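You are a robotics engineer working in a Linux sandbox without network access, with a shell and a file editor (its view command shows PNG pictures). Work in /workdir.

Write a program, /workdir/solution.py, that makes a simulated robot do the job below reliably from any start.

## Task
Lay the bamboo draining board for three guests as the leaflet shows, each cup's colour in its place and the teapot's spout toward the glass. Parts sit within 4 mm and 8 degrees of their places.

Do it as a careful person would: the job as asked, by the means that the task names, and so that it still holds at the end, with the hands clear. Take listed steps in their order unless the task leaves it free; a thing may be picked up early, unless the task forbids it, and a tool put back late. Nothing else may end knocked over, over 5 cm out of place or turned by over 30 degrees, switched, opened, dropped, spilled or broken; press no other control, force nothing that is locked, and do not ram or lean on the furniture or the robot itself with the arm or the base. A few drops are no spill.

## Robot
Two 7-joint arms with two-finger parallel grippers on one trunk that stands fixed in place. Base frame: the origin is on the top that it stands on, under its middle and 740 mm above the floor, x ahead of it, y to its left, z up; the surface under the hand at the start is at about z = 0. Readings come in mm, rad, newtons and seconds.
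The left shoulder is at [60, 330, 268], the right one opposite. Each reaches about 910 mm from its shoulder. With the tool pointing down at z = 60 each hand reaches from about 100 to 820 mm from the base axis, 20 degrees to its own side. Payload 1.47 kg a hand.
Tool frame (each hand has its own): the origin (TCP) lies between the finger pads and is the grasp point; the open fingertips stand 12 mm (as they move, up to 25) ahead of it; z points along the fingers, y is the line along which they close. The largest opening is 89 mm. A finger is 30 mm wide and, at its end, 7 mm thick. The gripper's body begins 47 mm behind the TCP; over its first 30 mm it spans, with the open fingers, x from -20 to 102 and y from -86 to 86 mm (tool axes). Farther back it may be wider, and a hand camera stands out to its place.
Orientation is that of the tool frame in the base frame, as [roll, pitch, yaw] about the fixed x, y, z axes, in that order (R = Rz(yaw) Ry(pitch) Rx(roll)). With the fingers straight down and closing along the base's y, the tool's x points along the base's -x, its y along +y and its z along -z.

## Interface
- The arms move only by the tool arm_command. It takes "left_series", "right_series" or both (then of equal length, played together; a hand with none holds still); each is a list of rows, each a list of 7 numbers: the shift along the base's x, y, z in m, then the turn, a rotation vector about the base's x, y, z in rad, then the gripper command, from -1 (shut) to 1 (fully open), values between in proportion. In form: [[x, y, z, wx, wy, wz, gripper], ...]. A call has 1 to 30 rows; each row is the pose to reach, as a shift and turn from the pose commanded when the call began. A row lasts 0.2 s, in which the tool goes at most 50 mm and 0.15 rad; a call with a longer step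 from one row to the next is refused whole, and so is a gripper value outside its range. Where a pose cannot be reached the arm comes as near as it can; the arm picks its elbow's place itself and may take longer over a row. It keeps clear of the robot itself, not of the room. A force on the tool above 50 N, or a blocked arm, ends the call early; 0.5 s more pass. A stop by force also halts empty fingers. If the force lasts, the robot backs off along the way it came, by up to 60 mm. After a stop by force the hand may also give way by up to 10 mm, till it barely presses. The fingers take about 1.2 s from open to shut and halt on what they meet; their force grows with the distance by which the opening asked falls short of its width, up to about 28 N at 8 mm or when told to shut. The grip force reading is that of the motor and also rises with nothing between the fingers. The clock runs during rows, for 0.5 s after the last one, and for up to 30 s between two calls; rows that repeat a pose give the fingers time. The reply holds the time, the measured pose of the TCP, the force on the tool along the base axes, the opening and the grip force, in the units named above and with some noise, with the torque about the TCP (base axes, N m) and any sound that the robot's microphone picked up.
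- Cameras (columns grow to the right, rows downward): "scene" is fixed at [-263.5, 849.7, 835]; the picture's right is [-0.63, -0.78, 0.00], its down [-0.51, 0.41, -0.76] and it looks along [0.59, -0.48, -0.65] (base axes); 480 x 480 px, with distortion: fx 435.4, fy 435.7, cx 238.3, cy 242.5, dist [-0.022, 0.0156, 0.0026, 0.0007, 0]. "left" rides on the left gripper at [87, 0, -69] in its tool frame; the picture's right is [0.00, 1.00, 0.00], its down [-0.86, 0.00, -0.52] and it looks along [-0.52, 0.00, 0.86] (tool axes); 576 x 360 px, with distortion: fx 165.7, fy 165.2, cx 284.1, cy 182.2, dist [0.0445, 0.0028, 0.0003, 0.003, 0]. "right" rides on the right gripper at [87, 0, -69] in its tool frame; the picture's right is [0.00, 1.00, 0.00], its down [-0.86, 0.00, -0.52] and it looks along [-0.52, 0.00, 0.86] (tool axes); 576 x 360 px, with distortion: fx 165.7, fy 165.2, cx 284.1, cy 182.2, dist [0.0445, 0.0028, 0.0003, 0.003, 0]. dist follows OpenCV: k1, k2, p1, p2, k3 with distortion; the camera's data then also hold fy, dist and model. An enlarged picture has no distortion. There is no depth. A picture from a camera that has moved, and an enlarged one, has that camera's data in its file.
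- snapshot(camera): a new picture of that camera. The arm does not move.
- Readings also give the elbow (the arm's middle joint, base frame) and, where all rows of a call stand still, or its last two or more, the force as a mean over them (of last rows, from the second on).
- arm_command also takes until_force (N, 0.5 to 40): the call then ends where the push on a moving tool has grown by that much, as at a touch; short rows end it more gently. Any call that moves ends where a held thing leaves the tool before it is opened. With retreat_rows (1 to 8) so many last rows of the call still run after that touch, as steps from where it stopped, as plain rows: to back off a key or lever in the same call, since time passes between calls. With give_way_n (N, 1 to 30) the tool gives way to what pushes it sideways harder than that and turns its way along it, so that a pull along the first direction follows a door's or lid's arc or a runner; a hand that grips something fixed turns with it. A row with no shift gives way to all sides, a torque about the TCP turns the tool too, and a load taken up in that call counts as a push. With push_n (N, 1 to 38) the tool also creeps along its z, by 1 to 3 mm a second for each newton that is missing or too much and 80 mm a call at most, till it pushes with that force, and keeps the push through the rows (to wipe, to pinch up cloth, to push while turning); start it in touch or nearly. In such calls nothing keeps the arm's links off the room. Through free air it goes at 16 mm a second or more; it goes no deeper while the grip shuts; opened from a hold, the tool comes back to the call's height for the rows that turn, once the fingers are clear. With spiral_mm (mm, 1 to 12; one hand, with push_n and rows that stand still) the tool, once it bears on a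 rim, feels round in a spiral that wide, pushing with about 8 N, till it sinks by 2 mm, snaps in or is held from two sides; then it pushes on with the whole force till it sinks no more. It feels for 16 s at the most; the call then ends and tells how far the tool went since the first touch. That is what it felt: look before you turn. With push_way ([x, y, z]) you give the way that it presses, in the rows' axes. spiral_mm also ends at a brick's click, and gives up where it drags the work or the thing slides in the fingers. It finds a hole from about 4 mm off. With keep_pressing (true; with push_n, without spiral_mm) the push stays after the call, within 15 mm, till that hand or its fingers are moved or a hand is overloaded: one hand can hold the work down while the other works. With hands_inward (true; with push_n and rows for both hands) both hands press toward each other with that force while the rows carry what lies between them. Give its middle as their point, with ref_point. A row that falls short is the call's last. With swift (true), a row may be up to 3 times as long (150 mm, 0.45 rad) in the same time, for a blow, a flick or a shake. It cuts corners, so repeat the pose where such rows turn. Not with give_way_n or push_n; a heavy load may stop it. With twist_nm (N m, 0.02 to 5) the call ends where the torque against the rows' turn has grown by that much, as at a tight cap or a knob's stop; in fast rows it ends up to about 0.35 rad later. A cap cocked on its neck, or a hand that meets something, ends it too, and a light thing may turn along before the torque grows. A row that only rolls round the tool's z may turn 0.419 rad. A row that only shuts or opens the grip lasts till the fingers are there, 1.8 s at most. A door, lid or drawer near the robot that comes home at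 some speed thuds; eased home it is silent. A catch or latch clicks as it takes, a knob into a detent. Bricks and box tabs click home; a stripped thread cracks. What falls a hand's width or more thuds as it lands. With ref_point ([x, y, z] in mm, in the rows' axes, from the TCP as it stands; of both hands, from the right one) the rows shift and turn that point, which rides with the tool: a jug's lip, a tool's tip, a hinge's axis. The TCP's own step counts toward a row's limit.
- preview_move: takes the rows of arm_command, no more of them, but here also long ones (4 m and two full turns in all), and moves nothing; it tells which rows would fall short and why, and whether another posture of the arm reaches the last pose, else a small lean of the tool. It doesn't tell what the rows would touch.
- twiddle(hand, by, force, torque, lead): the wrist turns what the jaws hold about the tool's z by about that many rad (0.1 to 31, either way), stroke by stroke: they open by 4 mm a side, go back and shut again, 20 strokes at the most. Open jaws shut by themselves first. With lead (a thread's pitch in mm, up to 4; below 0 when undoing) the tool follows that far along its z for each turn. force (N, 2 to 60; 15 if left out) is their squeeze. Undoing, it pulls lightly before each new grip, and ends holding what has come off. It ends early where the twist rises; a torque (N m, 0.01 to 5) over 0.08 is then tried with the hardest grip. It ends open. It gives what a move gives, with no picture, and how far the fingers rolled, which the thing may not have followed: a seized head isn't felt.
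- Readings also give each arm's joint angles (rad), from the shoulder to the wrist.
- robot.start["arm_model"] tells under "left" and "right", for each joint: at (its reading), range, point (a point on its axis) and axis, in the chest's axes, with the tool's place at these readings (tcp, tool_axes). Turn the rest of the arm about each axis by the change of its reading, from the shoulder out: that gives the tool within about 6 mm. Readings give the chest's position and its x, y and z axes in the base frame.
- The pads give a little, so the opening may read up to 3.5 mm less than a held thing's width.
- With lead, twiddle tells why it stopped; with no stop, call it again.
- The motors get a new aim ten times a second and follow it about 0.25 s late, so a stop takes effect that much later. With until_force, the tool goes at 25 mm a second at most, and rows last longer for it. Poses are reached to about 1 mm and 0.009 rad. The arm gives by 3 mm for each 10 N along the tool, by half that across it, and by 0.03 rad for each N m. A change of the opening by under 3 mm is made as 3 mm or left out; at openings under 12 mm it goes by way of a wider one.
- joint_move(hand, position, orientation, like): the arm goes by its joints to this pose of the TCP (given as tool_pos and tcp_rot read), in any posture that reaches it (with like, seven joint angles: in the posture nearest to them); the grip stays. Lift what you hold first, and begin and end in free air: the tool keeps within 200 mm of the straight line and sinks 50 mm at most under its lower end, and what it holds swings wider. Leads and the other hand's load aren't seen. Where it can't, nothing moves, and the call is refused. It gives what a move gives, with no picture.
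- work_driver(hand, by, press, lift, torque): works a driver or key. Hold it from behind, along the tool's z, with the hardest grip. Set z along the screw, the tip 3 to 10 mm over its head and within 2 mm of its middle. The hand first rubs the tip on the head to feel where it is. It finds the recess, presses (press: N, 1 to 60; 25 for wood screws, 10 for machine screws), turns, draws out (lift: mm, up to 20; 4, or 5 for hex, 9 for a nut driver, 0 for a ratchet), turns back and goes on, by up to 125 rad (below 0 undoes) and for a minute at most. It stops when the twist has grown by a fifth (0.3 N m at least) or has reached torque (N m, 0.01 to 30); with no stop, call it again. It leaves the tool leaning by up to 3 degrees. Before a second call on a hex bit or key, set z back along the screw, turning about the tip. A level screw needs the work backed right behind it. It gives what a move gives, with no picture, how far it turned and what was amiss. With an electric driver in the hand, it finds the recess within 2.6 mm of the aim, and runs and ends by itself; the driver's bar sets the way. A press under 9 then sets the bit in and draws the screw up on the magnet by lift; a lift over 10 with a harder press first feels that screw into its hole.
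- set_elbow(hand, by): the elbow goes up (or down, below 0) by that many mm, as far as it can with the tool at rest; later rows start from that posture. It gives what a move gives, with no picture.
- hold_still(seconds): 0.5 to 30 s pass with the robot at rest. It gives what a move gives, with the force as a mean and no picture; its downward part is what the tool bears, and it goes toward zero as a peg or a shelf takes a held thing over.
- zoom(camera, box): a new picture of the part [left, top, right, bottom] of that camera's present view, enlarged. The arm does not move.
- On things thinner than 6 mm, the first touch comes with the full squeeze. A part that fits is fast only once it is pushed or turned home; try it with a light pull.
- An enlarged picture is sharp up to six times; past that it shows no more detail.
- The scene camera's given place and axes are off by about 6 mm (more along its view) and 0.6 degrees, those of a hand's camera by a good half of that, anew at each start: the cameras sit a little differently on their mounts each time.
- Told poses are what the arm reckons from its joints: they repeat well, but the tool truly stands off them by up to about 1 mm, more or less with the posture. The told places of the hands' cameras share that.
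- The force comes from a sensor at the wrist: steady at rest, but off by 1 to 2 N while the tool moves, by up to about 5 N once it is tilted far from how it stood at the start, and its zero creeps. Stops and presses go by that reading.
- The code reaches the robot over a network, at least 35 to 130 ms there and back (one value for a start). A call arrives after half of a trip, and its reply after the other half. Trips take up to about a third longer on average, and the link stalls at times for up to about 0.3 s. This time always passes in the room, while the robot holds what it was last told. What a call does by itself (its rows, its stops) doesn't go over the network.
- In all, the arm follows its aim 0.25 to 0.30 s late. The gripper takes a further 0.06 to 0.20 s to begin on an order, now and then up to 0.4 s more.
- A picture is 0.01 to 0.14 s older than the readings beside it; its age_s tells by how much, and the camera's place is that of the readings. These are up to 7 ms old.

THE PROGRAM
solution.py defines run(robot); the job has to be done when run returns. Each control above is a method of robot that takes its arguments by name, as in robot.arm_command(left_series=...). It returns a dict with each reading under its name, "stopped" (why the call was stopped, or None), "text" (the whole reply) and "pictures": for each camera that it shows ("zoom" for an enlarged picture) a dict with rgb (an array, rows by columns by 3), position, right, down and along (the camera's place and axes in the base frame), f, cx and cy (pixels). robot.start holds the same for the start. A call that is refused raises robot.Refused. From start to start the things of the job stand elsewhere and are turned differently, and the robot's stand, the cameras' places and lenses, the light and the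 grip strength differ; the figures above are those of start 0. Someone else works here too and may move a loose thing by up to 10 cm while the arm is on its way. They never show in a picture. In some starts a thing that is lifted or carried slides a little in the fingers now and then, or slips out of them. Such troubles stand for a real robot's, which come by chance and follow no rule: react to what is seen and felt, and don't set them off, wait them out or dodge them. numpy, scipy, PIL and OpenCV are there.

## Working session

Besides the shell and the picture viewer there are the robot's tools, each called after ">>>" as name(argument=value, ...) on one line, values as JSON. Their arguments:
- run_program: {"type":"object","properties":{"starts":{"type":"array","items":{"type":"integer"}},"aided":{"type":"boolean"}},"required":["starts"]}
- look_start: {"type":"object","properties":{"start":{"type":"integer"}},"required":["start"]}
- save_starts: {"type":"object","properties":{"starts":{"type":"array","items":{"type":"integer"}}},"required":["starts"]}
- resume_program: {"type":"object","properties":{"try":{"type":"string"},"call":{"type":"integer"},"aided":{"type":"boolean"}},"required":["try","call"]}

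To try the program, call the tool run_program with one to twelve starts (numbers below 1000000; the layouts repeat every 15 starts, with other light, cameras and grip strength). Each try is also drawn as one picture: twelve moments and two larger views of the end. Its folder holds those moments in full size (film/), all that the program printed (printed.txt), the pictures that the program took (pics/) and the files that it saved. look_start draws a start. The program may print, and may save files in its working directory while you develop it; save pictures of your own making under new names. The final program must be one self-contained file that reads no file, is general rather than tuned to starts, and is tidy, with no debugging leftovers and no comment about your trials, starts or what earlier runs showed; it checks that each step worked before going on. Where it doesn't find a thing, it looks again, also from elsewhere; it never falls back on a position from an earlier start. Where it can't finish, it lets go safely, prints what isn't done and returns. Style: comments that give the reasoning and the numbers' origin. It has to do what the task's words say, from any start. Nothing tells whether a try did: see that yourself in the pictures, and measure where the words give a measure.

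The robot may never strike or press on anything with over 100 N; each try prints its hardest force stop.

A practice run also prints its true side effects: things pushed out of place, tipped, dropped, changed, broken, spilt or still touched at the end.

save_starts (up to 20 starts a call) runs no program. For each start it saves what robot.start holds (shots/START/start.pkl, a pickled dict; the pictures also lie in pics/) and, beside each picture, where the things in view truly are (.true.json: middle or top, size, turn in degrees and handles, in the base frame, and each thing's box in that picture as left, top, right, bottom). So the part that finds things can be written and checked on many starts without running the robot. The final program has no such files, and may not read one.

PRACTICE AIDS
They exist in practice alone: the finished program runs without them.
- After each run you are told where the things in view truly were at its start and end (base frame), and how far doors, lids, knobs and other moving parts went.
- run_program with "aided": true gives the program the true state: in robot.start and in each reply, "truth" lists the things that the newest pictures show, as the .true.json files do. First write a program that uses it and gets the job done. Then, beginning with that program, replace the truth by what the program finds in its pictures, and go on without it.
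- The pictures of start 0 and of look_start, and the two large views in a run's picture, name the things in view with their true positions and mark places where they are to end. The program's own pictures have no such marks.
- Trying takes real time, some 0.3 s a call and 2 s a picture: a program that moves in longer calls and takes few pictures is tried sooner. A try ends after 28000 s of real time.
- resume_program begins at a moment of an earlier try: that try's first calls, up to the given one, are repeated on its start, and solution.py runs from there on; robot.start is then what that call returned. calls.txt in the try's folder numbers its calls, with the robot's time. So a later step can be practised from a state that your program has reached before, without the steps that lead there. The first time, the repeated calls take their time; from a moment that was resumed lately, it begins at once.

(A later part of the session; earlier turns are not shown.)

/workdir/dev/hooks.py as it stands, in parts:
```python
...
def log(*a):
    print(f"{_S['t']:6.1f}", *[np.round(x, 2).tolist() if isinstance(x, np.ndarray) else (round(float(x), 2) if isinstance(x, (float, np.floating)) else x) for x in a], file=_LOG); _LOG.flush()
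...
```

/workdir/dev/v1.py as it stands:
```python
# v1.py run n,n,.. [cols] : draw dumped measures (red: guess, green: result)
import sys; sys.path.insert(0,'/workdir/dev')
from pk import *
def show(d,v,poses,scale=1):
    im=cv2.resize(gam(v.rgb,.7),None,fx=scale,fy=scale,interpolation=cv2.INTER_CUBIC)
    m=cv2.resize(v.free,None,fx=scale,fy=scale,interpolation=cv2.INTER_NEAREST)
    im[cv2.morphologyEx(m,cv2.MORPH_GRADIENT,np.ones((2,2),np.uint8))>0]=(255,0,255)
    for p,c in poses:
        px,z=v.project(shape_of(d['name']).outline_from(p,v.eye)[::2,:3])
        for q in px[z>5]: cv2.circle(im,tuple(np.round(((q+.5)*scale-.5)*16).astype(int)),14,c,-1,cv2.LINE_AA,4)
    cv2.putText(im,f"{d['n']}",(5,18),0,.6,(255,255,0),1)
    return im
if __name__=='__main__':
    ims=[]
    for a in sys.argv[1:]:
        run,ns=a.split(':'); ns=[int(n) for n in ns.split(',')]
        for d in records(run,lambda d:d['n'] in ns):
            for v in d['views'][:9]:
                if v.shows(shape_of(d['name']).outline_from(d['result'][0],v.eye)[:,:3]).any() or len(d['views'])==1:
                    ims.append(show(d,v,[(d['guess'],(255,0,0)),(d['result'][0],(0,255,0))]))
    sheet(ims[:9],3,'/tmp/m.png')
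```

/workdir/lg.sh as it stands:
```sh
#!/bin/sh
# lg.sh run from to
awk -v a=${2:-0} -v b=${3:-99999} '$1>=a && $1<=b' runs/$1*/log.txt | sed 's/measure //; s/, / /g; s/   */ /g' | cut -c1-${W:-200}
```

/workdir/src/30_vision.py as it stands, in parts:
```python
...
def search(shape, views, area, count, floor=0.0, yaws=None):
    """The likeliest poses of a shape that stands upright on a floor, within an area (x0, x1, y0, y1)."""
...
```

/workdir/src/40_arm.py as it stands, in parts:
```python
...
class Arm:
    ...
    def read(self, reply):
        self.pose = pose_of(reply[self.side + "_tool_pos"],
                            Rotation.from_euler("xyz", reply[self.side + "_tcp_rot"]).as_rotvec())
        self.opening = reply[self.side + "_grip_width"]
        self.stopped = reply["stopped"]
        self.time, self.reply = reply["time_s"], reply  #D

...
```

>>> run_program(starts=[150,151,153,154,155,156,161,162], aided=true)

```text
start 150: the program ran to its end; ended at 752 s after 696 calls; force stops 0; side effects: none; picture: runs/022_start150/film.png
truly, at the start (base frame, mm): bamboo draining board middle [291.0, 266.0, 18.0], turned -81.0 degrees; oblong coaster middle [264.0, 531.0, 9.0], turned 92.0 degrees; green aroma cup middle [479.0, 147.0, 25.0], turned 91.0 degrees; green tasting cup middle [451.0, 22.0, 16.0], turned -96.0 degrees; oblong coaster middle [349.0, 535.0, 9.0], turned -91.0 degrees; white aroma cup middle [308.0, -218.0, 25.0], turned 62.0 degrees; white tasting cup middle [526.0, -183.0, 16.0], turned 118.0 degrees; oblong coaster middle [456.0, 538.0, 9.0], turned -142.0 degrees; blue aroma cup middle [373.0, -5.0, 25.0], turned -133.0 degrees; blue tasting cup middle [554.0, -80.0, 16.0], turned -118.0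 degrees; stone pot rest middle [326.0, 665.0, 9.0], turned 91.0 degrees; small clay teapot middle [429.0, 771.0, 25.0], turned -140.0 degrees; small clay lid middle [559.0, 573.0, 15.0], turned -71.0 degrees; glass sharing cup middle [398.0, -118.0, 33.0], turned 122.0 degrees; steel leaf sieve middle [129.0, -67.0, 13.0], turned -58.0 degrees; black leaf jar middle [535.0, 39.0, 37.0], turned -3.0 degrees
truly, at the end (base frame, mm): bamboo draining board middle [291.0, 266.0, 18.0], turned -81.0 degrees; oblong coaster middle [226.0, 257.0, 38.0], turned -81.0 degrees; green aroma cup middle [205.0, 393.0, 66.0], turned 160.0 degrees; green tasting cup middle [213.0, 342.0, 57.0], turned -101.0 degrees; oblong coaster middle [243.0, 143.0, 38.0], turned -81.0 degrees; white aroma cup middle [222.0, 283.0, 66.0], turned 86.0 degrees; white tasting cup middle [230.0, 231.0, 57.0], turned 52.0 degrees; oblong coaster middle [208.0, 367.0, 38.0], turned -81.0 degrees; blue aroma cup middle [239.0, 169.0, 66.0], turned -109.0 degrees; blue tasting cup middle [247.0, 118.0, 57.0], turned -79.0 degrees; stone pot rest middle [339.0, 274.0, 38.0], turned 40.0 degrees; small clay teapot middle [339.0, 273.0, 67.0], turned -81.0 degrees; small clay lid middle [340.0, 273.0, 100.0], turned -167.0 degrees; glass sharing cup middle [357.0, 157.0, 62.0], turned 146.0 degrees; steel leaf sieve middle [357.0, 157.0, 92.0], turned -21.0 degrees; black leaf jar middle [319.0, 390.0, 66.0], turned 21.0 degrees
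The board is laid.

start 151: the program ran to its end; ended at 774 s after 692 calls; force stops 0; side effects: none; picture: runs/022_start151/film.png
truly, at the start (base frame, mm): bamboo draining board middle [320.0, 60.0, 18.0], turned -90.0 degrees; oblong coaster middle [117.0, 9.0, 9.0], turned 73.0 degrees; green aroma cup middle [471.0, -262.0, 25.0], turned 25.0 degrees; green tasting cup middle [466.0, -190.0, 16.0], turned 1.0 degrees; oblong coaster middle [460.0, 295.0, 9.0], turned -174.0 degrees; white tasting cup middle [359.0, -417.0, 16.0], turned -54.0 degrees; oblong coaster middle [153.0, 167.0, 9.0], turned -94.0 degrees; blue aroma cup middle [535.0, -233.0, 25.0], turned -10.0 degrees; blue tasting cup middle [382.0, -257.0, 16.0], turned 94.0 degrees; stone pot rest middle [629.0, 405.0, 9.0], turned -143.0 degrees; small clay teapot middle [480.0, 579.0, 25.0], turned 22.0 degrees; small clay lid middle [519.0, 403.0, 15.0], turned -159.0 degrees; glass sharing cup middle [253.0, -264.0, 33.0], turned -45.0 degrees; steel leaf sieve middle [555.0, -331.0, 13.0], turned -170.0 degrees; black leaf jar middle [480.0, -100.0, 37.0], turned 171.0 degrees; leaflet middle [636.0, 112.0, 133.0], turned -92.0 degrees
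truly, at the end (base frame, mm): bamboo draining board middle [320.0, 60.0, 18.0], turned -90.0 degrees; oblong coaster middle [254.0, -54.0, 38.0], turned 90.0 degrees; green aroma cup middle [255.0, 199.0, 66.0], turned 55.0 degrees; green tasting cup middle [255.0, 147.0, 57.0], turned 61.0 degrees; oblong coaster middle [255.0, 173.0, 38.0], turned 90.0 degrees; white aroma cup middle [255.0, 85.0, 66.0], turned 53.0 degrees; white tasting cup middle [254.0, 34.0, 57.0], turned 35.0 degrees; oblong coaster middle [255.0, 60.0, 38.0], turned -90.0 degrees; blue aroma cup middle [255.0, -28.0, 66.0], turned 35.0 degrees; blue tasting cup middle [254.0, -79.0, 57.0], turned 79.0 degrees; stone pot rest middle [369.0, 60.0, 38.0], turned 127.0 degrees; small clay teapot middle [368.0, 61.0, 67.0], turned -90.0 degrees; small clay lid middle [368.0, 59.0, 100.0], turned 141.0 degrees; glass sharing cup middle [368.0, -58.0, 62.0], turned -90.0 degrees; steel leaf sieve middle [368.0, -57.0, 92.0], turned -125.0 degrees; black leaf jar middle [368.0, 179.0, 66.0], turned 173.0 degrees
The board is laid.

start 153: the program ran to its end; ended at 699 s after 715 calls; force stops 0; side effects: none; picture: runs/022_start153/film.png
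truly, at the start (base frame, mm): bamboo draining board middle [318.0, 170.0, 18.0], turned -92.0 degrees; oblong coaster middle [498.0, 347.0, 9.0], turned 83.0 degrees; green aroma cup middle [496.0, 63.0, 25.0], turned -171.0 degrees; green tasting cup middle [439.0, -182.0, 16.0], turned -72.0 degrees; oblong coaster middle [289.0, 463.0, 9.0], turned -79.0 degrees; white aroma cup middle [469.0, 183.0, 25.0], turned -16.0 degrees; white tasting cup middle [485.0, -322.0, 16.0], turned 175.0 degrees; oblong coaster middle [394.0, 432.0, 9.0], turned -98.0 degrees; blue aroma cup middle [133.0, 88.0, 25.0], turned -32.0 degrees; blue tasting cup middle [357.0, -192.0, 16.0], turned -30.0 degrees; small clay teapot middle [301.0, 606.0, 25.0], turned 127.0 degrees; small clay lid middle [442.0, 567.0, 15.0], turned -145.0 degrees; glass sharing cup middle [99.0, -21.0, 33.0], turned -99.0 degrees; steel leaf sieve middle [555.0, -173.0, 13.0], turned -114.0 degrees; black leaf jar middle [382.0, -84.0, 37.0], turned -77.0 degrees; leaflet middle [644.0, 160.0, 133.0], turned -90.0 degrees
truly, at the end (base frame, mm): bamboo draining board middle [318.0, 170.0, 18.0], turned -92.0 degrees; oblong coaster middle [250.0, 59.0, 38.0], turned -92.0 degrees; green aroma cup middle [256.0, 311.0, 66.0], turned 128.0 degrees; green tasting cup middle [256.0, 260.0, 57.0], turned 17.0 degrees; oblong coaster middle [253.0, 172.0, 38.0], turned 88.0 degrees; white aroma cup middle [253.0, 198.0, 66.0], turned 36.0 degrees; white tasting cup middle [252.0, 146.0, 57.0], turned -112.0 degrees; oblong coaster middle [256.0, 286.0, 38.0], turned 88.0 degrees; blue aroma cup middle [250.0, 85.0, 66.0], turned -3.0 degrees; blue tasting cup middle [249.0, 34.0, 57.0], turned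 13.0 degrees; stone pot rest middle [366.0, 170.0, 38.0], turned -141.0 degrees; small clay teapot middle [366.0, 171.0, 67.0], turned -91.0 degrees; small clay lid middle [366.0, 169.0, 100.0], turned 154.0 degrees; glass sharing cup middle [363.0, 51.0, 62.0], turned -42.0 degrees; steel leaf sieve middle [363.0, 51.0, 92.0], turned -71.0 degrees; black leaf jar middle [368.0, 287.0, 66.0], turned -34.0 degrees
the glass has slid in the fingers
The board is laid.

start 154: the program ran to its end; ended at 823 s after 798 calls; force stops 0; side effects: none; picture: runs/022_start154/film.png
truly, at the start (base frame, mm): bamboo draining board middle [320.0, -90.0, 18.0], turned -90.0 degrees; oblong coaster middle [112.0, 142.0, 9.0], turned -130.0 degrees; green aroma cup middle [485.0, -256.0, 25.0], turned -134.0 degrees; green tasting cup middle [238.0, -346.0, 16.0], turned -160.0 degrees; oblong coaster middle [434.0, 194.0, 9.0], turned -114.0 degrees; white aroma cup middle [493.0, -190.0, 25.0], turned -146.0 degrees; white tasting cup middle [251.0, -553.0, 16.0], turned -7.0 degrees; blue aroma cup middle [493.0, -333.0, 25.0], turned -152.0 degrees; blue tasting cup middle [366.0, -411.0, 16.0], turned -163.0 degrees; small clay teapot middle [576.0, 241.0, 25.0], turned 68.0 degrees; small clay lid middle [374.0, 334.0, 15.0], turned -125.0 degrees; glass sharing cup middle [156.0, -432.0, 33.0], turned 90.0 degrees; steel leaf sieve middle [384.0, -559.0, 13.0], turned 57.0 degrees; black leaf jar middle [508.0, -479.0, 37.0], turned 14.0 degrees; leaflet middle [638.0, -80.0, 133.0], turned -91.0 degrees
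truly, at the end (base frame, mm): bamboo draining board middle [320.0, -90.0, 18.0], turned -90.0 degrees; oblong coaster middle [253.0, -89.0, 38.0], turned -90.0 degrees; green aroma cup middle [254.0, 50.0, 66.0], turned -119.0 degrees; green tasting cup middle [254.0, -2.0, 57.0], turned -85.0 degrees; oblong coaster middle [254.0, 24.0, 38.0], turned -90.0 degrees; white aroma cup middle [253.0, -63.0, 66.0], turned -145.0 degrees; white tasting cup middle [254.0, -115.0, 57.0], turned 119.0 degrees; oblong coaster middle [253.0, -202.0, 38.0], turned -90.0 degrees; blue aroma cup middle [254.0, -176.0, 66.0], turned -107.0 degrees; blue tasting cup middle [253.0, -229.0, 57.0], turned -87.0 degrees; stone pot rest middle [368.0, -89.0, 38.0], turned -35.0 degrees; small clay teapot middle [368.0, -88.0, 67.0], turned -90.0 degrees; small clay lid middle [368.0, -90.0, 100.0], turned 175.0 degrees; glass sharing cup middle [368.0, -208.0, 62.0], turned 149.0 degrees; steel leaf sieve middle [368.0, -208.0, 92.0], turned 98.0 degrees; black leaf jar middle [367.0, 27.0, 66.0], turned 73.0 degrees
the blue cups' coaster has slipped
The board is laid.

start 155: the program ran to its end; ended at 714 s after 693 calls; force stops 0; side effects: none; picture: runs/022_start155/film.png
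truly, at the start (base frame, mm): bamboo draining board middle [288.0, -120.0, 18.0], turned -92.0 degrees; oblong coaster middle [287.0, 181.0, 9.0], turned -84.0 degrees; green aroma cup middle [222.0, -512.0, 25.0], turned -80.0 degrees; green tasting cup middle [470.0, -329.0, 16.0], turned -157.0 degrees; oblong coaster middle [429.0, 244.0, 9.0], turned -24.0 degrees; white aroma cup middle [495.0, -31.0, 25.0], turned 65.0 degrees; white tasting cup middle [276.0, -434.0, 16.0], turned -9.0 degrees; oblong coaster middle [391.0, 142.0, 9.0], turned -166.0 degrees; blue aroma cup middle [580.0, -402.0, 25.0], turned 106.0 degrees; blue tasting cup middle [435.0, -464.0, 16.0], turned 15.0 degrees; stone pot rest middle [383.0, 398.0, 9.0], turned 152.0 degrees; small clay teapot middle [107.0, 120.0, 25.0], turned -92.0 degrees; small clay lid middle [537.0, 361.0, 15.0], turned -7.0 degrees; glass sharing cup middle [334.0, -613.0, 33.0], turned 2.0 degrees; steel leaf sieve middle [595.0, -507.0, 13.0], turned 89.0 degrees; black leaf jar middle [454.0, -224.0, 37.0], turned 153.0 degrees
truly, at the end (base frame, mm): bamboo draining board middle [288.0, -120.0, 18.0], turned -92.0 degrees; oblong coaster middle [223.0, -117.0, 38.0], turned -92.0 degrees; green aroma cup middle [226.0, 22.0, 66.0], turned 23.0 degrees; green tasting cup middle [225.0, -31.0, 57.0], turned -84.0 degrees; oblong coaster middle [226.0, -5.0, 38.0], turned -92.0 degrees; white aroma cup middle [223.0, -91.0, 66.0], turned 74.0 degrees; white tasting cup middle [222.0, -142.0, 57.0], turned 94.0 degrees; oblong coaster middle [218.0, -232.0, 38.0], turned -92.0 degrees; blue aroma cup middle [219.0, -206.0, 66.0], turned -136.0 degrees; blue tasting cup middle [218.0, -258.0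, 57.0], turned 88.0 degrees; stone pot rest middle [336.0, -122.0, 38.0], turned 76.0 degrees; small clay teapot middle [335.0, -121.0, 67.0], turned -89.0 degrees; small clay lid middle [335.0, -122.0, 100.0], turned -67.0 degrees; glass sharing cup middle [332.0, -239.0, 62.0], turned 60.0 degrees; steel leaf sieve middle [332.0, -239.0, 92.0], turned 118.0 degrees; black leaf jar middle [340.0, -4.0, 66.0], turned -179.0 degrees
The board is laid.

start 156: the program ran to its end; ended at 930 s after 840 calls; force stops 0; side effects: none; picture: runs/022_start156/film.png
truly, at the start (base frame, mm): bamboo draining board middle [288.0, 43.0, 18.0], turned -90.0 degrees; oblong coaster middle [265.0, 322.0, 9.0], turned 49.0 degrees; green aroma cup middle [493.0, -251.0, 25.0], turned -164.0 degrees; green tasting cup middle [455.0, -128.0, 16.0], turned 113.0 degrees; oblong coaster middle [473.0, 221.0, 9.0], turned 67.0 degrees; white aroma cup middle [682.0, -194.0, 25.0], turned 83.0 degrees; white tasting cup middle [294.0, -195.0, 16.0], turned -144.0 degrees; oblong coaster middle [365.0, 434.0, 9.0], turned -82.0 degrees; blue aroma cup middle [231.0, -319.0, 25.0], turned -164.0 degrees; blue tasting cup middle [465.0, -387.0, 16.0], turned -102.0 degrees; small clay teapot middle [662.0, 440.0, 25.0], turned -129.0 degrees; small clay lid middle [547.0, 338.0, 15.0], turned 111.0 degrees; glass sharing cup middle [207.0, -434.0, 33.0], turned 1.0 degrees; black leaf jar middle [484.0, 6.0, 37.0], turned 84.0 degrees; leaflet middle [644.0, 60.0, 133.0], turned -90.0 degrees
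truly, at the end (base frame, mm): bamboo draining board middle [288.0, 43.0, 18.0], turned -90.0 degrees; oblong coaster middle [223.0, -69.0, 38.0], turned 90.0 degrees; green aroma cup middle [224.0, 183.0, 66.0], turned -104.0 degrees; green tasting cup middle [223.0, 130.0, 57.0], turned 158.0 degrees; oblong coaster middle [224.0, 157.0, 38.0], turned 90.0 degrees; white tasting cup middle [221.0, 20.0, 57.0], turned -147.0 degrees; oblong coaster middle [221.0, 45.0, 38.0], turned 90.0 degrees; blue aroma cup middle [222.0, -44.0, 66.0], turned -105.0 degrees; blue tasting cup middle [223.0, -95.0, 57.0], turned -11.0 degrees; stone pot rest middle [336.0, 43.0, 38.0], turned -77.0 degrees; small clay teapot middle [336.0, 43.0, 67.0], turned -90.0 degrees; small clay lid middle [337.0, 41.0, 100.0], turned 65.0 degrees; glass sharing cup middle [336.0, -75.0, 62.0], turned 76.0 degrees; steel leaf sieve middle [335.0, -76.0, 92.0], turned 61.0 degrees; black leaf jar middle [336.0, 160.0, 66.0], turned 98.0 degrees
the sieve is not where it was
The board is laid.

start 161: the program ran to its end; ended at 1652 s after 2071 calls; force stops 0; side effects: none; picture: runs/022_start161/film.png
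truly, at the start (base frame, mm): bamboo draining board middle [306.0, 141.0, 18.0], turned -93.0 degrees; oblong coaster middle [211.0, 410.0, 9.0], turned -98.0 degrees; green aroma cup middle [117.0, 17.0, 25.0], turned -176.0 degrees; green tasting cup middle [494.0, 74.0, 16.0], turned 106.0 degrees; oblong coaster middle [347.0, 420.0, 9.0], turned 91.0 degrees; white aroma cup middle [142.0, -171.0, 25.0], turned -18.0 degrees; white tasting cup middle [542.0, -286.0, 16.0], turned 33.0 degrees; oblong coaster middle [512.0, 538.0, 9.0], turned 109.0 degrees; blue aroma cup middle [298.0, -145.0, 25.0], turned 179.0 degrees; blue tasting cup middle [621.0, -174.0, 16.0], turned 9.0 degrees; stone pot rest middle [384.0, 524.0, 9.0], turned 14.0 degrees; small clay teapot middle [421.0, 693.0, 25.0], turned 146.0 degrees; small clay lid middle [465.0, 357.0, 15.0], turned -90.0 degrees; glass sharing cup middle [394.0, -183.0, 33.0], turned 58.0 degrees; steel leaf sieve middle [375.0, -316.0, 13.0], turned -139.0 degrees; black leaf jar middle [510.0, -104.0, 37.0], turned 81.0 degrees
truly, at the end (base frame, mm): bamboo draining board middle [306.0, 141.0, 18.0], turned -93.0 degrees; oblong coaster middle [235.0, 32.0, 38.0], turned 87.0 degrees; green aroma cup middle [250.0, 284.0, 66.0], turned 150.0 degrees; green tasting cup middle [247.0, 232.0, 57.0], turned 148.0 degrees; oblong coaster middle [248.0, 258.0, 38.0], turned -93.0 degrees; white aroma cup middle [241.0, 170.0, 66.0], turned -124.0 degrees; white tasting cup middle [239.0, 117.0, 57.0], turned 105.0 degrees; oblong coaster middle [240.0, 143.0, 38.0], turned -93.0 degrees; blue aroma cup middle [236.0, 59.0, 66.0], turned 176.0 degrees; blue tasting cup middle [234.0, 6.0, 57.0],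 turned 65.0 degrees; stone pot rest middle [354.0, 139.0, 38.0], turned -46.0 degrees; small clay teapot middle [355.0, 140.0, 67.0], turned -93.0 degrees; small clay lid middle [355.0, 138.0, 100.0], turned -122.0 degrees; glass sharing cup middle [348.0, 20.0, 62.0], turned 71.0 degrees; steel leaf sieve middle [348.0, 21.0, 92.0], turned -78.0 degrees; black leaf jar middle [360.0, 257.0, 66.0], turned 110.0 degrees
the leaf jar is not where it was
the leaf jar is not where it was
the leaf jar is not where it was
the leaf jar is not where it was
the leaf jar is not where it was
the leaf jar is not where it was
the leaf jar is not where it was
the leaf jar is not where it was
the leaf jar is not where it was
the leaf jar is not where it was
the pot rest is not where it was
The board is laid.

start 162: the program ran to its end; ended at 809 s after 733 calls; force stops 0; side effects: none; picture: runs/022_start162/film.png
truly, at the start (base frame, mm): bamboo draining board middle [380.0, 271.0, 18.0], turned -95.0 degrees; oblong coaster middle [477.0, 529.0, 9.0], turned 90.0 degrees; green aroma cup middle [165.0, 235.0, 25.0], turned 27.0 degrees; green tasting cup middle [141.0, -36.0, 16.0], turned 102.0 degrees; oblong coaster middle [370.0, 587.0, 9.0], turned 89.0 degrees; white aroma cup middle [413.0, 1.0, 25.0], turned -26.0 degrees; white tasting cup middle [521.0, -51.0, 16.0], turned -107.0 degrees; oblong coaster middle [277.0, 757.0, 9.0], turned 15.0 degrees; blue aroma cup middle [228.0, -160.0, 25.0], turned 105.0 degrees; blue tasting cup middle [284.0, -66.0, 16.0], turned 73.0 degrees; stone pot rest middle [287.0, 630.0, 9.0], turned 54.0 degrees; small clay lid middle [600.0, 586.0, 15.0], turned 37.0 degrees; glass sharing cup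 middle [436.0, -97.0, 33.0], turned -167.0 degrees; steel leaf sieve middle [418.0, -235.0, 13.0], turned -119.0 degrees; black leaf jar middle [197.0, 69.0, 37.0], turned 164.0 degrees; leaflet middle [627.0, 291.0, 133.0], turned -91.0 degrees
truly, at the end (base frame, mm): bamboo draining board middle [380.0, 271.0, 18.0], turned -95.0 degrees; oblong coaster middle [304.0, 163.0, 38.0], turned -95.0 degrees; green aroma cup middle [326.0, 414.0, 66.0], turned 98.0 degrees; green tasting cup middle [322.0, 362.0, 57.0], turned -143.0 degrees; oblong coaster middle [313.0, 276.0, 38.0], turned -95.0 degrees; white aroma cup middle [314.0, 302.0, 66.0], turned 12.0 degrees; white tasting cup middle [310.0, 250.0, 57.0], turned -66.0 degrees; oblong coaster middle [325.0, 389.0, 38.0], turned 85.0 degrees; blue aroma cup middle [306.0, 189.0, 66.0], turned 145.0 degrees; blue tasting cup middle [302.0, 137.0, 57.0], turned 98.0 degrees; stone pot rest middle [428.0, 266.0, 38.0], turned 19.0 degrees; small clay teapot middle [428.0, 268.0, 67.0], turned -95.0 degrees; small clay lid middle [428.0, 266.0, 100.0], turned 3.0 degrees; glass sharing cup middle [418.0, 149.0, 62.0], turned -142.0 degrees; steel leaf sieve middle [418.0, 149.0, 92.0], turned -80.0 degrees; black leaf jar middle [438.0, 385.0, 66.0], turned -126.0 degrees
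The board is laid.
```

```bash
cd /workdir; W=210 ./lg.sh 022_start161 100 420 | grep -v travel | head -90
```

```text
 143.1 2 leaf jar moved [1.59 0.47 0.0] tilt 0.0 yaw 0.0 sup 0.71 seen 1.0 err [1.5 0.3 -0.5] ttilt 0
 147.0 3 leaf jar moved [0.41 -0.79 1.16] tilt 0.0 yaw 0.0 sup 0.69 seen 1.0 err [1.9 -0.5 0.7] ttilt 0
 150.1 4 leaf jar moved [0.1 -1.0 -0.17] tilt 0.0 yaw 0.0 sup 0.4 seen 0.79 err [2.0 -1.5 0.5] ttilt 0
 150.1 candidates []
 150.1 find 5 [('leaf jar' None)]
 181.4 candidates [(np.float64(0.91) False [510.0 -104.0 0.0])]
 181.4 find 6 [('leaf jar' [510.0 -104.0 0.0])]
 181.4 TROUBLE (move) the leaf jar is not where it was
 181.4 TROUBLE the leaf jar is not where it was
 181.4 leaf jar plan 0.0 left [625.44 -0.77 47.54 -0.02 0.0] None
 196.4 7 leaf jar moved [1.41 0.47 0.0] tilt 0.0 yaw 0.0 sup 0.71 seen 1.0 err [1.7 0.3 -0.5] ttilt 0
 199.7 8 leaf jar moved [0.39 -1.1 1.43] tilt 0.0 yaw 0.0 sup 0.7 seen 1.0 err [2.0 -0.9 0.9] ttilt 0
 202.8 9 leaf jar moved [-0.14 -0.83 -0.23] tilt 0.0 yaw 0.0 sup 0.38 seen 0.77 err [1.9 -1.7 0.7] ttilt 0
 202.8 candidates []
 202.8 find 10 [('leaf jar' None)]
 233.2 candidates [(np.float64(0.9) False [510.0 -104.0 0.0])]
 233.2 find 11 [('leaf jar' [510.0 -104.0 0.0])]
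 233.2 TROUBLE (move) the leaf jar is not where it was
 233.2 TROUBLE the leaf jar is not where it was
 233.2 leaf jar plan 0.0 left [625.51 -0.77 47.54 -0.02 0.0] None
 247.2 12 leaf jar moved [1.23 0.43 0.0] tilt 0.0 yaw 0.0 sup 0.71 seen 1.0 err [1.5 0.1 -0.5] ttilt 0
 250.3 13 leaf jar moved [0.5 -0.86 1.08] tilt 0.0 yaw 0.0 sup 0.68 seen 1.0 err [2.0 -0.7 0.6] ttilt 0
 254.2 14 leaf jar moved [0.08 -0.49 -0.46] tilt 0.0 yaw 0.0 sup 0.37 seen 0.77 err [2.1 -1.2 0.1] ttilt 0
 254.2 candidates []
 254.2 find 15 [('leaf jar' None)]
 284.6 candidates [(np.float64(0.91) False [510.0 -104.0 0.0])]
 284.6 find 16 [('leaf jar' [510.0 -104.0 0.0])]
 284.6 TROUBLE (move) the leaf jar is not where it was
 284.6 TROUBLE the leaf jar is not where it was
 284.6 leaf jar plan 0.0 left [625.54 -0.77 47.54 -0.02 0.0] None
 299.4 17 leaf jar moved [1.41 0.37 0.0] tilt 0.0 yaw 0.0 sup 0.74 seen 1.0 err [1.7 0.0 -0.5] ttilt 0
 302.4 18 leaf jar moved [0.16 -0.72 1.14] tilt 0.0 yaw 0.0 sup 0.71 seen 1.0 err [1.8 -0.7 0.6] ttilt 0
 305.7 19 leaf jar moved [0.23 -0.58 -0.35] tilt 0.0 yaw 0.0 sup 0.38 seen 0.79 err [2.1 -1.3 0.3] ttilt 0
 305.7 candidates []
 305.7 find 20 [('leaf jar' None)]
 337.7 candidates [(np.float64(0.9) False [510.0 -104.0 0.0])]
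 337.7 find 21 [('leaf jar' [510.0 -104.0 0.0])]
 337.7 TROUBLE (move) the leaf jar is not where it was
 337.7 TROUBLE the leaf jar is not where it was
 357.9 22 board moved [1.37 0.91 0.27] tilt 0.0 yaw 0.15 sup 0.95 seen 6.15 err [1.7 0.9 -0.2] ttilt 0
 376.8 candidates 
 376.8 find 23 [('leaf jar' [512.0 -102.0 0.0]) ('pot rest' [385.0 526.0 0.0]) ('glass' [397.0 -181.0 0.0]) ('teapot' None) ('sieve' None) ('lid' [466.0 359.0 0.0]) ("green cups' coaster" [348.0 421.0 0.0]) ("w
 419.1 candidates [(np.float64(0.99) False [375.0 -316.0 -0.0])]
 419.1 find 24 [('teapot' None) ('sieve' [375.0 -316.0 -0.0])]
```

```bash
cd /workdir; grep -n "inspect" runs/022_start156/log.txt | tail -15; grep -n -B8 -A3 "TROUBLE (move)" runs/022_start153/log.txt | cut -c1-200; python3 dev/s2.py 022
```

```text
521: 892.0   inspect leaf jar [-1.55, 0.01, 0.0] True
523: 892.0   inspect pot rest [0.0, -0.33, -0.0] True
525: 892.0   inspect glass [-0.69, 0.2, 0.0] True
527: 892.0   inspect teapot [0.03, 0.48, -0.0] True
529: 892.0   inspect sieve [1.34, -0.59, 0.0] True
535: 910.7   inspect lid [1.08, 0.63, 0.0] True
541: 923.8   inspect green cups' coaster [-0.41, -1.45, 0.0] True
543: 923.8   inspect white cups' coaster [-1.28, -0.11, 0.0] True
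545: 923.8   inspect blue cups' coaster [-1.2, 1.66, 0.0] True
547: 923.8   inspect green aroma cup [-0.43, 2.4, 0.0] True
549: 923.8   inspect white aroma cup [0.61, -2.15, 0.0] True
551: 923.8   inspect blue aroma cup [1.15, -1.16, 0.0] True
553: 923.8   inspect green tasting cup [-0.06, 2.0, 0.0] True
555: 923.8   inspect white tasting cup [-1.48, -1.0, 0.0] True
557: 923.8   inspect blue tasting cup [0.18, -0.31, 0.0] True
85- 214.8    measure 34 glass moved [0.04, -0.34, -0.13] tilt 0.0 yaw 0.0 sup 0.96 seen 0.92 err [-0.3, -0.8, -0.1] ttilt 0
86- 217.9    measure 35 glass moved [0.35, 0.28, 0.5] tilt 0.0 yaw 0.0 sup 0.9 seen 0.76 err [0.1, -0.5, 0.4] ttilt 0
87- 219.9   gripped 57.4 offset [6.85, -0.13, 40.36]
88- 219.9    measure 36 glass moved [-0.73, -0.37, 0.03] tilt 0.18 yaw -0.0 sup 0.96 seen 0.41 err [-0.6, -0.8, 0.4] ttilt 0
89- 219.9   hold 57.4 [6.12, 0.24, 40.45]
90- 221.8    measure 37 glass moved [0.24, -0.58, -18.66] tilt 0.22 yaw -0.0 sup 0.92 seen 0.66 err [-0.3, -1.2, -0.4] ttilt 0
91- 221.8   hold 55.2 [9.51, 0.89, 58.8]
92- 227.9   left [0.56, -1.8, 0.0] home False
93: 227.9 TROUBLE (move) the glass has slid in the fingers
94- 227.9 TROUBLE the glass has slid in the fingers
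95- 227.9 glass plan 1.46 right [310.08, 1.44, 41.67, -1.44, 0.17] None
96- 227.9   travel right [[310.78, 1.44, 152.5, -1.44, 0.17], [310.08, 1.44, 152.5, -1.44, 0.17]]
022 121 edge 4 rel rms [0.64 0.68 0.92] mean [ 0.01 -0.1   0.74] down xy rms [0.41 0.4 ] z ok mean 0.34
    022_start155 151.9 leaf jar right rel [1.7 0.5 1.2] down [0.03 1.03 3.47]
    022_start156 843.4 white tasting cup right rel [0.3 0.7 0.7] down [0.24 0.16 4.37]
    022_start161 1028.9 leaf jar left rel [2.6 0.  2.4] down [0.   1.48 4.99]
    022_start161 1342.0 white cups' coaster left rel [-0.3 -0.2  0.7] down [-0.26 -0.29  6.18]
```

```bash
cd /workdir; python3 dev/v1.py 022_start161:2,3,4,9,14,19; W=210 ./lg.sh 022_start161 900 1060 | grep -v travel | tail -45
```

```text
 959.4 candidates []
 959.4 find 64 [('leaf jar' None)]
 990.1 candidates [(np.float64(0.9) False [510.0 -104.0 0.0])]
 990.1 find 65 [('leaf jar' [510.0 -104.0 0.0])]
 990.1 TROUBLE (move) the leaf jar is not where it was
 990.1 TROUBLE the leaf jar is not where it was
 990.1 leaf jar plan 0.0 left [625.44 -0.77 47.54 -0.02 0.0] None
1004.4 66 leaf jar moved [1.18 0.4 0.0] tilt 0.0 yaw 0.0 sup 0.73 seen 1.0 err [1.4 0.1 -0.5] ttilt 0
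1007.5 67 leaf jar moved [0.31 -0.8 1.11] tilt 0.0 yaw 0.0 sup 0.68 seen 1.0 err [1.7 -0.7 0.6] ttilt 0
1010.8 68 leaf jar moved [0.25 -0.83 -0.16] tilt 0.0 yaw 0.0 sup 0.41 seen 0.78 err [1.9 -1.5 0.5] ttilt 0
1012.1 gripped 48.7 offset [0.73 0.28 48.05]
1012.1 69 leaf jar moved [2.38 0.5 0.43] tilt 1.14 yaw -0.01 sup 0.38 seen 0.69 err [2.6 -1.2 0.9] ttilt 0
1012.1 hold 48.7 [2.07 -1.75 47.62]
1014.6 70 leaf jar moved [2.13 0.58 0.27] tilt 1.07 yaw -0.0 sup 0.37 seen 0.69 err [2.3 -0.8 1.2] ttilt 0
1014.6 hold 48.7 [1.84 -1.63 47.78]
1022.3 71 leaf jar moved [2.29 1.56 0.65] tilt 1.2 yaw -0.01 sup 0.59 seen 0.69 err [3.3 0.4 1.2] ttilt 0
1022.3 hold 48.7 [2.43 -1.91 47.39]
1022.3 72 board moved [0.31 -0.27 -0.98] tilt 0.0 yaw -0.01 sup 0.95 seen 0.49 err [1.9 0.7 -1.0] ttilt 0
1022.3 73 board moved [0.11 0.5 -0.0] tilt 0.0 yaw -0.01 sup 0.94 seen 0.68 err [2.0 1.2 -1.0] ttilt 0
1027.1 74 leaf jar moved [0.51 -0.05 0.19] tilt 0.23 yaw 0.0 sup 0.64 seen 0.68 err [4.1 0.2 1.6] ttilt 1
1027.1 hold 48.7 [2.93 -2.01 47.2]
1027.1 75 board moved [-0.45 -0.48 0.16] tilt 0.0 yaw -0.09 sup 0.94 seen 0.34 err [1.5 0.2 -0.8] ttilt 0
1028.9 over [-0.14 -0.17 7.98] tool err [-0.19 -0.04 -0.02]
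1030.5 down [0.0 1.48 4.99] True
1031.2 76 leaf jar moved [-2.33 -0.55 0.18] tilt 4.25 yaw 0.13 sup 0.69 seen 0.66 err [3.1 -0.2 0.2] ttilt 5
1031.2 hold 48.7 [0.87 -0.78 47.06]
1031.2 77 board moved [-0.09 -0.12 -0.3] tilt 0.0 yaw -0.01 sup 0.94 seen 0.34 err [1.4 0.1 -1.1] ttilt 0
1033.0 over [0.27 -1.53 7.88] tool err [-1.18 0.07 -0.1]
1034.5 down [0.24 -0.93 4.98] True
1044.2 STOPPED arm_command stopped in row 1 (left hand): it sank and bears again or is held from two sides; the commanded pose is now the measured one
1044.2 spiral [0.58 0.99 2.81] time_s: 1044.2
1044.2 78 leaf jar moved [0.6 -0.53 1.28] tilt 1.55 yaw -0.0 sup 0.71 seen 0.64 err [2.1 -0.8 1.0] ttilt 2
1044.2 hold 48.7 [1.68 -0.42 45.83]
1045.5 79 leaf jar moved [-0.25 0.51 -0.11] tilt 1.36 yaw 0.0 sup 0.7 seen 0.65 err [2.6 0.2 1.0] ttilt 2
1045.5 hold 48.7 [1.29 -0.84 45.91]
1045.5 80 board moved [0.03 0.05 0.22] tilt 0.0 yaw 0.03 sup 0.96 seen 0.34 err [1.4 0.1 -0.9] ttilt 0
1047.1 over [0.41 0.57 7.97] tool err [0.44 -0.46 -0.04]
1048.8 down [-0.12 1.24 1.77] True
1051.8 81 board moved [0.44 0.65 0.44] tilt 0.0 yaw 0.04 sup 0.95 seen 0.45 err [1.8 0.8 -0.5] ttilt 0
1051.8 82 leaf jar moved [-2.04 -0.32 -0.59] tilt 0.37 yaw -0.0 sup 0.75 seen 1.0 err [1.1 -0.3 0.7] ttilt 0
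1051.8 left [0.31 -0.78 0.0] home True
1051.8 pot rest plan 0.0 left [380.02 0.54 29.44 -0.02 0.0] None
1059.0 83 green cups' coaster moved [0.75 -0.94 0.0] tilt 0.0 yaw -0.04 sup 0.7 seen 0.39 err [2.1 0.9 -0.5] ttilt 0
1059.0 84 blue cups' coaster moved [0.32 -2.76 0.0] tilt 0.0 yaw -0.01 sup 0.84 seen 0.66 err [1.0 0.2 -0.5] ttilt 0
1059.0 85 pot rest moved [-0.73 -2.55 0.0] tilt 0.0 yaw 0.0 sup 0.82 seen 1.0 err [0.7 -0.1 0.0] ttilt 0
```

View /tmp/m.png

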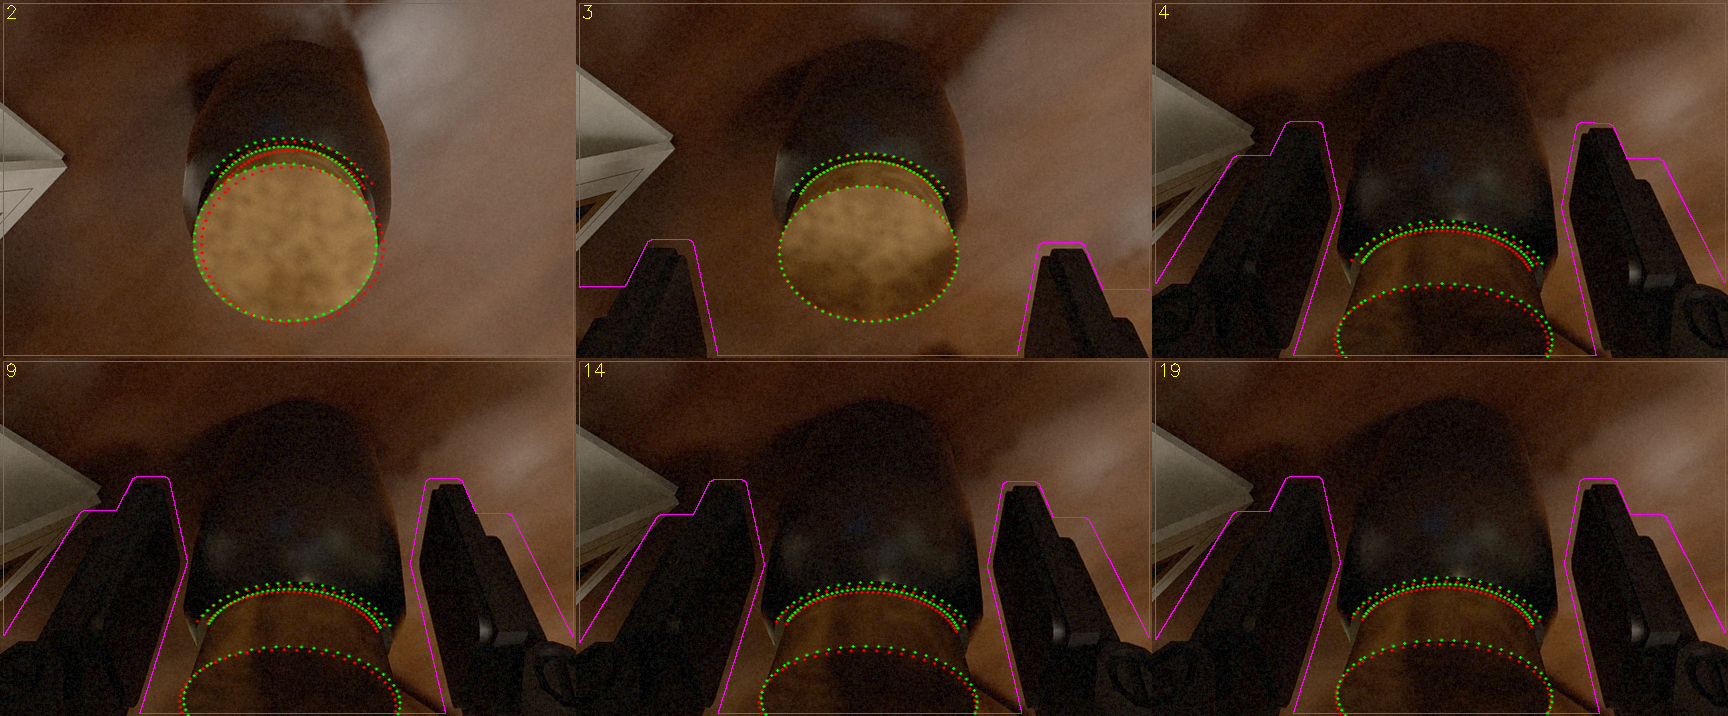

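```bash
cd /workdir; cat > dev/s4.py <<'EOF'
import re,glob,collections,numpy as np,sys
S=collections.defaultdict(list); gone=[]
for f in sorted(sum([glob.glob(f'/workdir/runs/{a}*/log.txt') for a in sys.argv[1:]],[])):
    L=open(f).read().splitlines(); name=None
    for i,l in enumerate(L):
        m=re.match(r'\s*[\d.]+ (.*) plan ([\d.]+) (\w+) \[(.*?)\] (.*)',l)
        if m: name=m[1]; k=0; phase='pick'; continue
        if 'gripped' in l: phase='held'
        if ' down ' in l: phase='held'
        m=re.search(r'measure (\d+) (.*) moved (\[.*?\]).*sup ([\d.-]+) seen ([\d.]+)(?: err (\[.*?\]))?',l)
        if m and name and m[2]==name:
            kind=name.split()[-1] if 'cup' not in name.split()[-1] else ' '.join(name.split()[-2:])
            err=np.linalg.norm(eval(m[6])) if m[6] else 99
            nxt=L[i+1] if i+1<len(L) else ''
            tag=f'look{k}' if phase=='pick' else 'held' if ' hold ' in nxt else 'left' if ' left ' in nxt else 'other'
            k+=1
            if err<6: S[kind,tag].append((float(m[4]),f[14:26],m[1]))
            elif tag.startswith('look'): gone.append((f[14:26],m[1],name,tag,float(m[4]),m[3],round(err)))
for key in sorted(S):
    v=sorted(S[key]); print(key,len(v),'median %.2f'%v[len(v)//2][0],[(a,b[9:],c) for a,b,c in v[:3]])
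for g in gone: print(g)
EOF
python3 dev/s4.py 017 020 021 022
```

```text
('aroma cup', 'held') 387 median 0.85 [(0.5, '129', '148'), (0.5, '129', '149'), (0.63, '113', '172')]
('aroma cup', 'left') 94 median 0.92 [(0.76, '108', '155'), (0.79, '129', '158'), (0.8, '87/', '174')]
('aroma cup', 'look0') 96 median 0.98 [(0.88, '113', '168'), (0.9, '161', '228'), (0.91, '108', '172')]
('aroma cup', 'look1') 96 median 0.92 [(0.65, '113', '169'), (0.66, '108', '173'), (0.68, '129', '146')]
('aroma cup', 'look2') 96 median 0.89 [(0.57, '129', '147'), (0.7, '114', '145'), (0.74, '108', '174')]
('coaster', 'held') 442 median 0.76 [(0.54, '161', '175'), (0.6, '87/', '110'), (0.6, '112', '97')]
('coaster', 'left') 95 median 0.80 [(0.64, '161', '170'), (0.69, '129', '118'), (0.69, '161', '198')]
('coaster', 'look0') 109 median 0.86 [(0.72, '151', '102'), (0.74, '113', '108'), (0.75, '106', '111')]
('coaster', 'look1') 109 median 0.78 [(0.62, '161', '172'), (0.64, '86/', '123'), (0.64, '113', '109')]
('coaster', 'look2') 108 median 0.75 [(0.58, '113', '110'), (0.6, '161', '173'), (0.63, '86/', '124')]
('glass', 'held') 137 median 0.88 [(0.5, '134', '42'), (0.55, '134', '45'), (0.63, '79/', '37')]
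('glass', 'left') 32 median 0.81 [(0.74, '85/', '44'), (0.75, '154', '39'), (0.76, '79/', '43')]
('glass', 'look0') 37 median 0.87 [(0.54, '86/', '44'), (0.74, '161', '103'), (0.8, '79/', '32')]
('glass', 'look1') 36 median 0.91 [(0.68, '86/', '45'), (0.71, '86/', '52'), (0.76, '85/', '34')]
('glass', 'look2') 36 median 0.90 [(0.58, '86/', '46'), (0.68, '85/', '35'), (0.7, '134', '39')]
('jar', 'held') 145 median 0.69 [(0.37, '161', '70'), (0.38, '161', '69'), (0.51, '85/', '10')]
('jar', 'left') 32 median 0.76 [(0.67, '85/', '17'), (0.69, '88/', '16'), (0.7, '75/', '17')]
('jar', 'look0') 48 median 0.85 [(0.71, '161', '12'), (0.71, '161', '2'), (0.71, '161', '39')]
('jar', 'look1') 43 median 0.77 [(0.68, '85/', '6'), (0.68, '161', '13'), (0.68, '161', '67')]
('jar', 'look2') 43 median 0.64 [(0.35, '161', '31'), (0.36, '161', '41'), (0.36, '161', '58')]
('lid', 'held') 145 median 0.72 [(0.44, '112', '248'), (0.44, '112', '293'), (0.49, '129', '82')]
('lid', 'left') 36 median 0.67 [(0.35, '112', '275'), (0.36, '112', '323'), (0.57, '161', '158')]
('lid', 'look0') 36 median 0.83 [(0.57, '112', '243'), (0.57, '112', '288'), (0.71, '150', '75')]
('lid', 'look1') 36 median 0.71 [(0.57, '161', '146'), (0.63, '112', '289'), (0.63, '129', '79')]
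('lid', 'look2') 36 median 0.71 [(0.53, '161', '147'), (0.6, '150', '77'), (0.61, '129', '80')]
('lid', 'other') 2 median 0.60 [(0.59, '112', '324'), (0.6, '112', '276')]
('rest', 'held') 132 median 0.77 [(0.53, '150', '29'), (0.62, '112', '26'), (0.62, '161', '95')]
('rest', 'left') 32 median 0.81 [(0.69, '127', '29'), (0.71, '154', '26'), (0.71, '161', '101')]
('rest', 'look0') 35 median 0.90 [(0.79, '161', '90'), (0.82, '161', '85'), (0.84, '154', '15')]
('rest', 'look1') 32 median 0.87 [(0.72, '161', '91'), (0.75, '154', '16'), (0.79, '129', '24')]
('rest', 'look2') 32 median 0.85 [(0.69, '154', '17'), (0.75, '161', '92'), (0.77, '119', '22')]
('sieve', 'held') 128 median 0.81 [(0.54, '129', '69'), (0.57, '129', '73'), (0.6, '119', '85')]
('sieve', 'left') 32 median 0.82 [(0.63, '150', '73'), (0.68, '120', '75'), (0.69, '129', '77')]
('sieve', 'look0') 37 median 0.93 [(0.68, '129', '64'), (0.7, '75/', '65'), (0.7, '150', '60')]
('sieve', 'look1') 32 median 0.89 [(0.76, '77/', '57'), (0.77, '129', '65'), (0.79, '150', '61')]
('sieve', 'look2') 32 median 0.88 [(0.77, '112', '65'), (0.8, '127', '58'), (0.8, '129', '66')]
('tasting cup', 'held') 386 median 0.88 [(0.49, '113', '250'), (0.67, '108', '196'), (0.72, '108', '192')]
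('tasting cup', 'left') 93 median 0.93 [(0.76, '108', '200'), (0.78, '127', '198'), (0.81, '130', '238')]
('tasting cup', 'look0') 97 median 0.96 [(0.89, '130', '225'), (0.9, '155', '185'), (0.91, '108', '187')]
('tasting cup', 'look1') 96 median 0.93 [(0.79, '108', '216'), (0.81, '106', '190'), (0.82, '113', '230')]
('tasting cup', 'look2') 96 median 0.91 [(0.77, '108', '189'), (0.78, '106', '191'), (0.8, '127', '187')]
('tasting cup', 'other') 32 median 0.93 [(0.89, '154', '241'), (0.9, '77/', '230'), (0.91, '79/', '229')]
('teapot', 'held') 143 median 0.69 [(0.45, '111', '43'), (0.46, '129', '50'), (0.49, '111', '44')]
('teapot', 'left') 35 median 0.74 [(0.59, '87/', '73'), (0.64, '86/', '79'), (0.64, '129', '60')]
('teapot', 'look0') 39 median 0.80 [(0.62, '155', '44'), (0.63, '87/', '60'), (0.63, '112', '297')]
('teapot', 'look1') 37 median 0.73 [(0.61, '87/', '61'), (0.61, '150', '47'), (0.62, '111', '41')]
('teapot', 'look2') 37 median 0.74 [(0.46, '111', '42'), (0.51, '129', '49'), (0.56, '156', '42')]
('017_start75/', '22', 'pot rest', 'look1', 0.01, '[-0.42, -0.7, -0.59]', 99)
('017_start80/', '68', 'sieve', 'look1', 0.06, '[1.62, 0.04, 1.58]', 85)
('017_start85/', '61', 'sieve', 'look1', 0.06, '[0.65, -1.09, -0.03]', 56)
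('017_start85/', '125', "blue cups' coaster", 'look0', 0.41, '[-0.25, 3.29, -6.78]', 16)
('017_start85/', '126', "blue cups' coaster", 'look1', 0.34, '[-0.52, 0.19, -0.89]', 16)
('017_start85/', '129', "blue cups' coaster", 'look0', 0.31, '[9.59, 16.91, -8.19]', 29)
('017_start85/', '132', "blue cups' coaster", 'look0', 0.5, '[1.04, 16.08, -6.6]', 17)
('017_start85/', '134', "blue cups' coaster", 'look0', 0.47, '[-0.69, 2.41, -6.57]', 11)
('017_start86/', '17', 'pot rest', 'look1', 0.03, '[0.43, 1.52, 0.22]', 50)
('017_start87/', '75', 'sieve', 'look1', 0.02, '[-0.89, -0.58, -0.97]', 53)
('017_start88/', '3', 'leaf jar', 'look1', 0.09, '[-13.28, 12.84, -0.31]', 99)
('020_start106', '93', "green cups' coaster", 'look1', 0.08, '[4.64, 11.2, -0.36]', 76)
('020_start108', '6', 'leaf jar', 'look1', 0.06, '[1.6, 0.25, 2.02]', 57)
('020_start112', '33', 'glass', 'look1', 0.03, '[0.22, -0.12, -0.3]', 65)
('020_start130', '6', 'leaf jar', 'look1', 0.03, '[0.15, -0.33, -0.93]', 89)
('021_start129', '4', 'leaf jar', 'look1', -0.02, '[-1.07, -0.01, -0.37]', 56)
('021_start133', '57', 'sieve', 'look1', 0.03, '[-1.12, 0.51, -1.4]', 71)
('021_start134', '6', 'leaf jar', 'look1', 0.02, '[-0.25, 1.07, -1.31]', 62)
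('022_start156', '56', 'sieve', 'look1', 0.02, '[1.1, 1.68, 1.67]', 99)
('022_start161', '86', 'pot rest', 'look1', 0.0, '[0.57, -0.08, -0.45]', 67)
```

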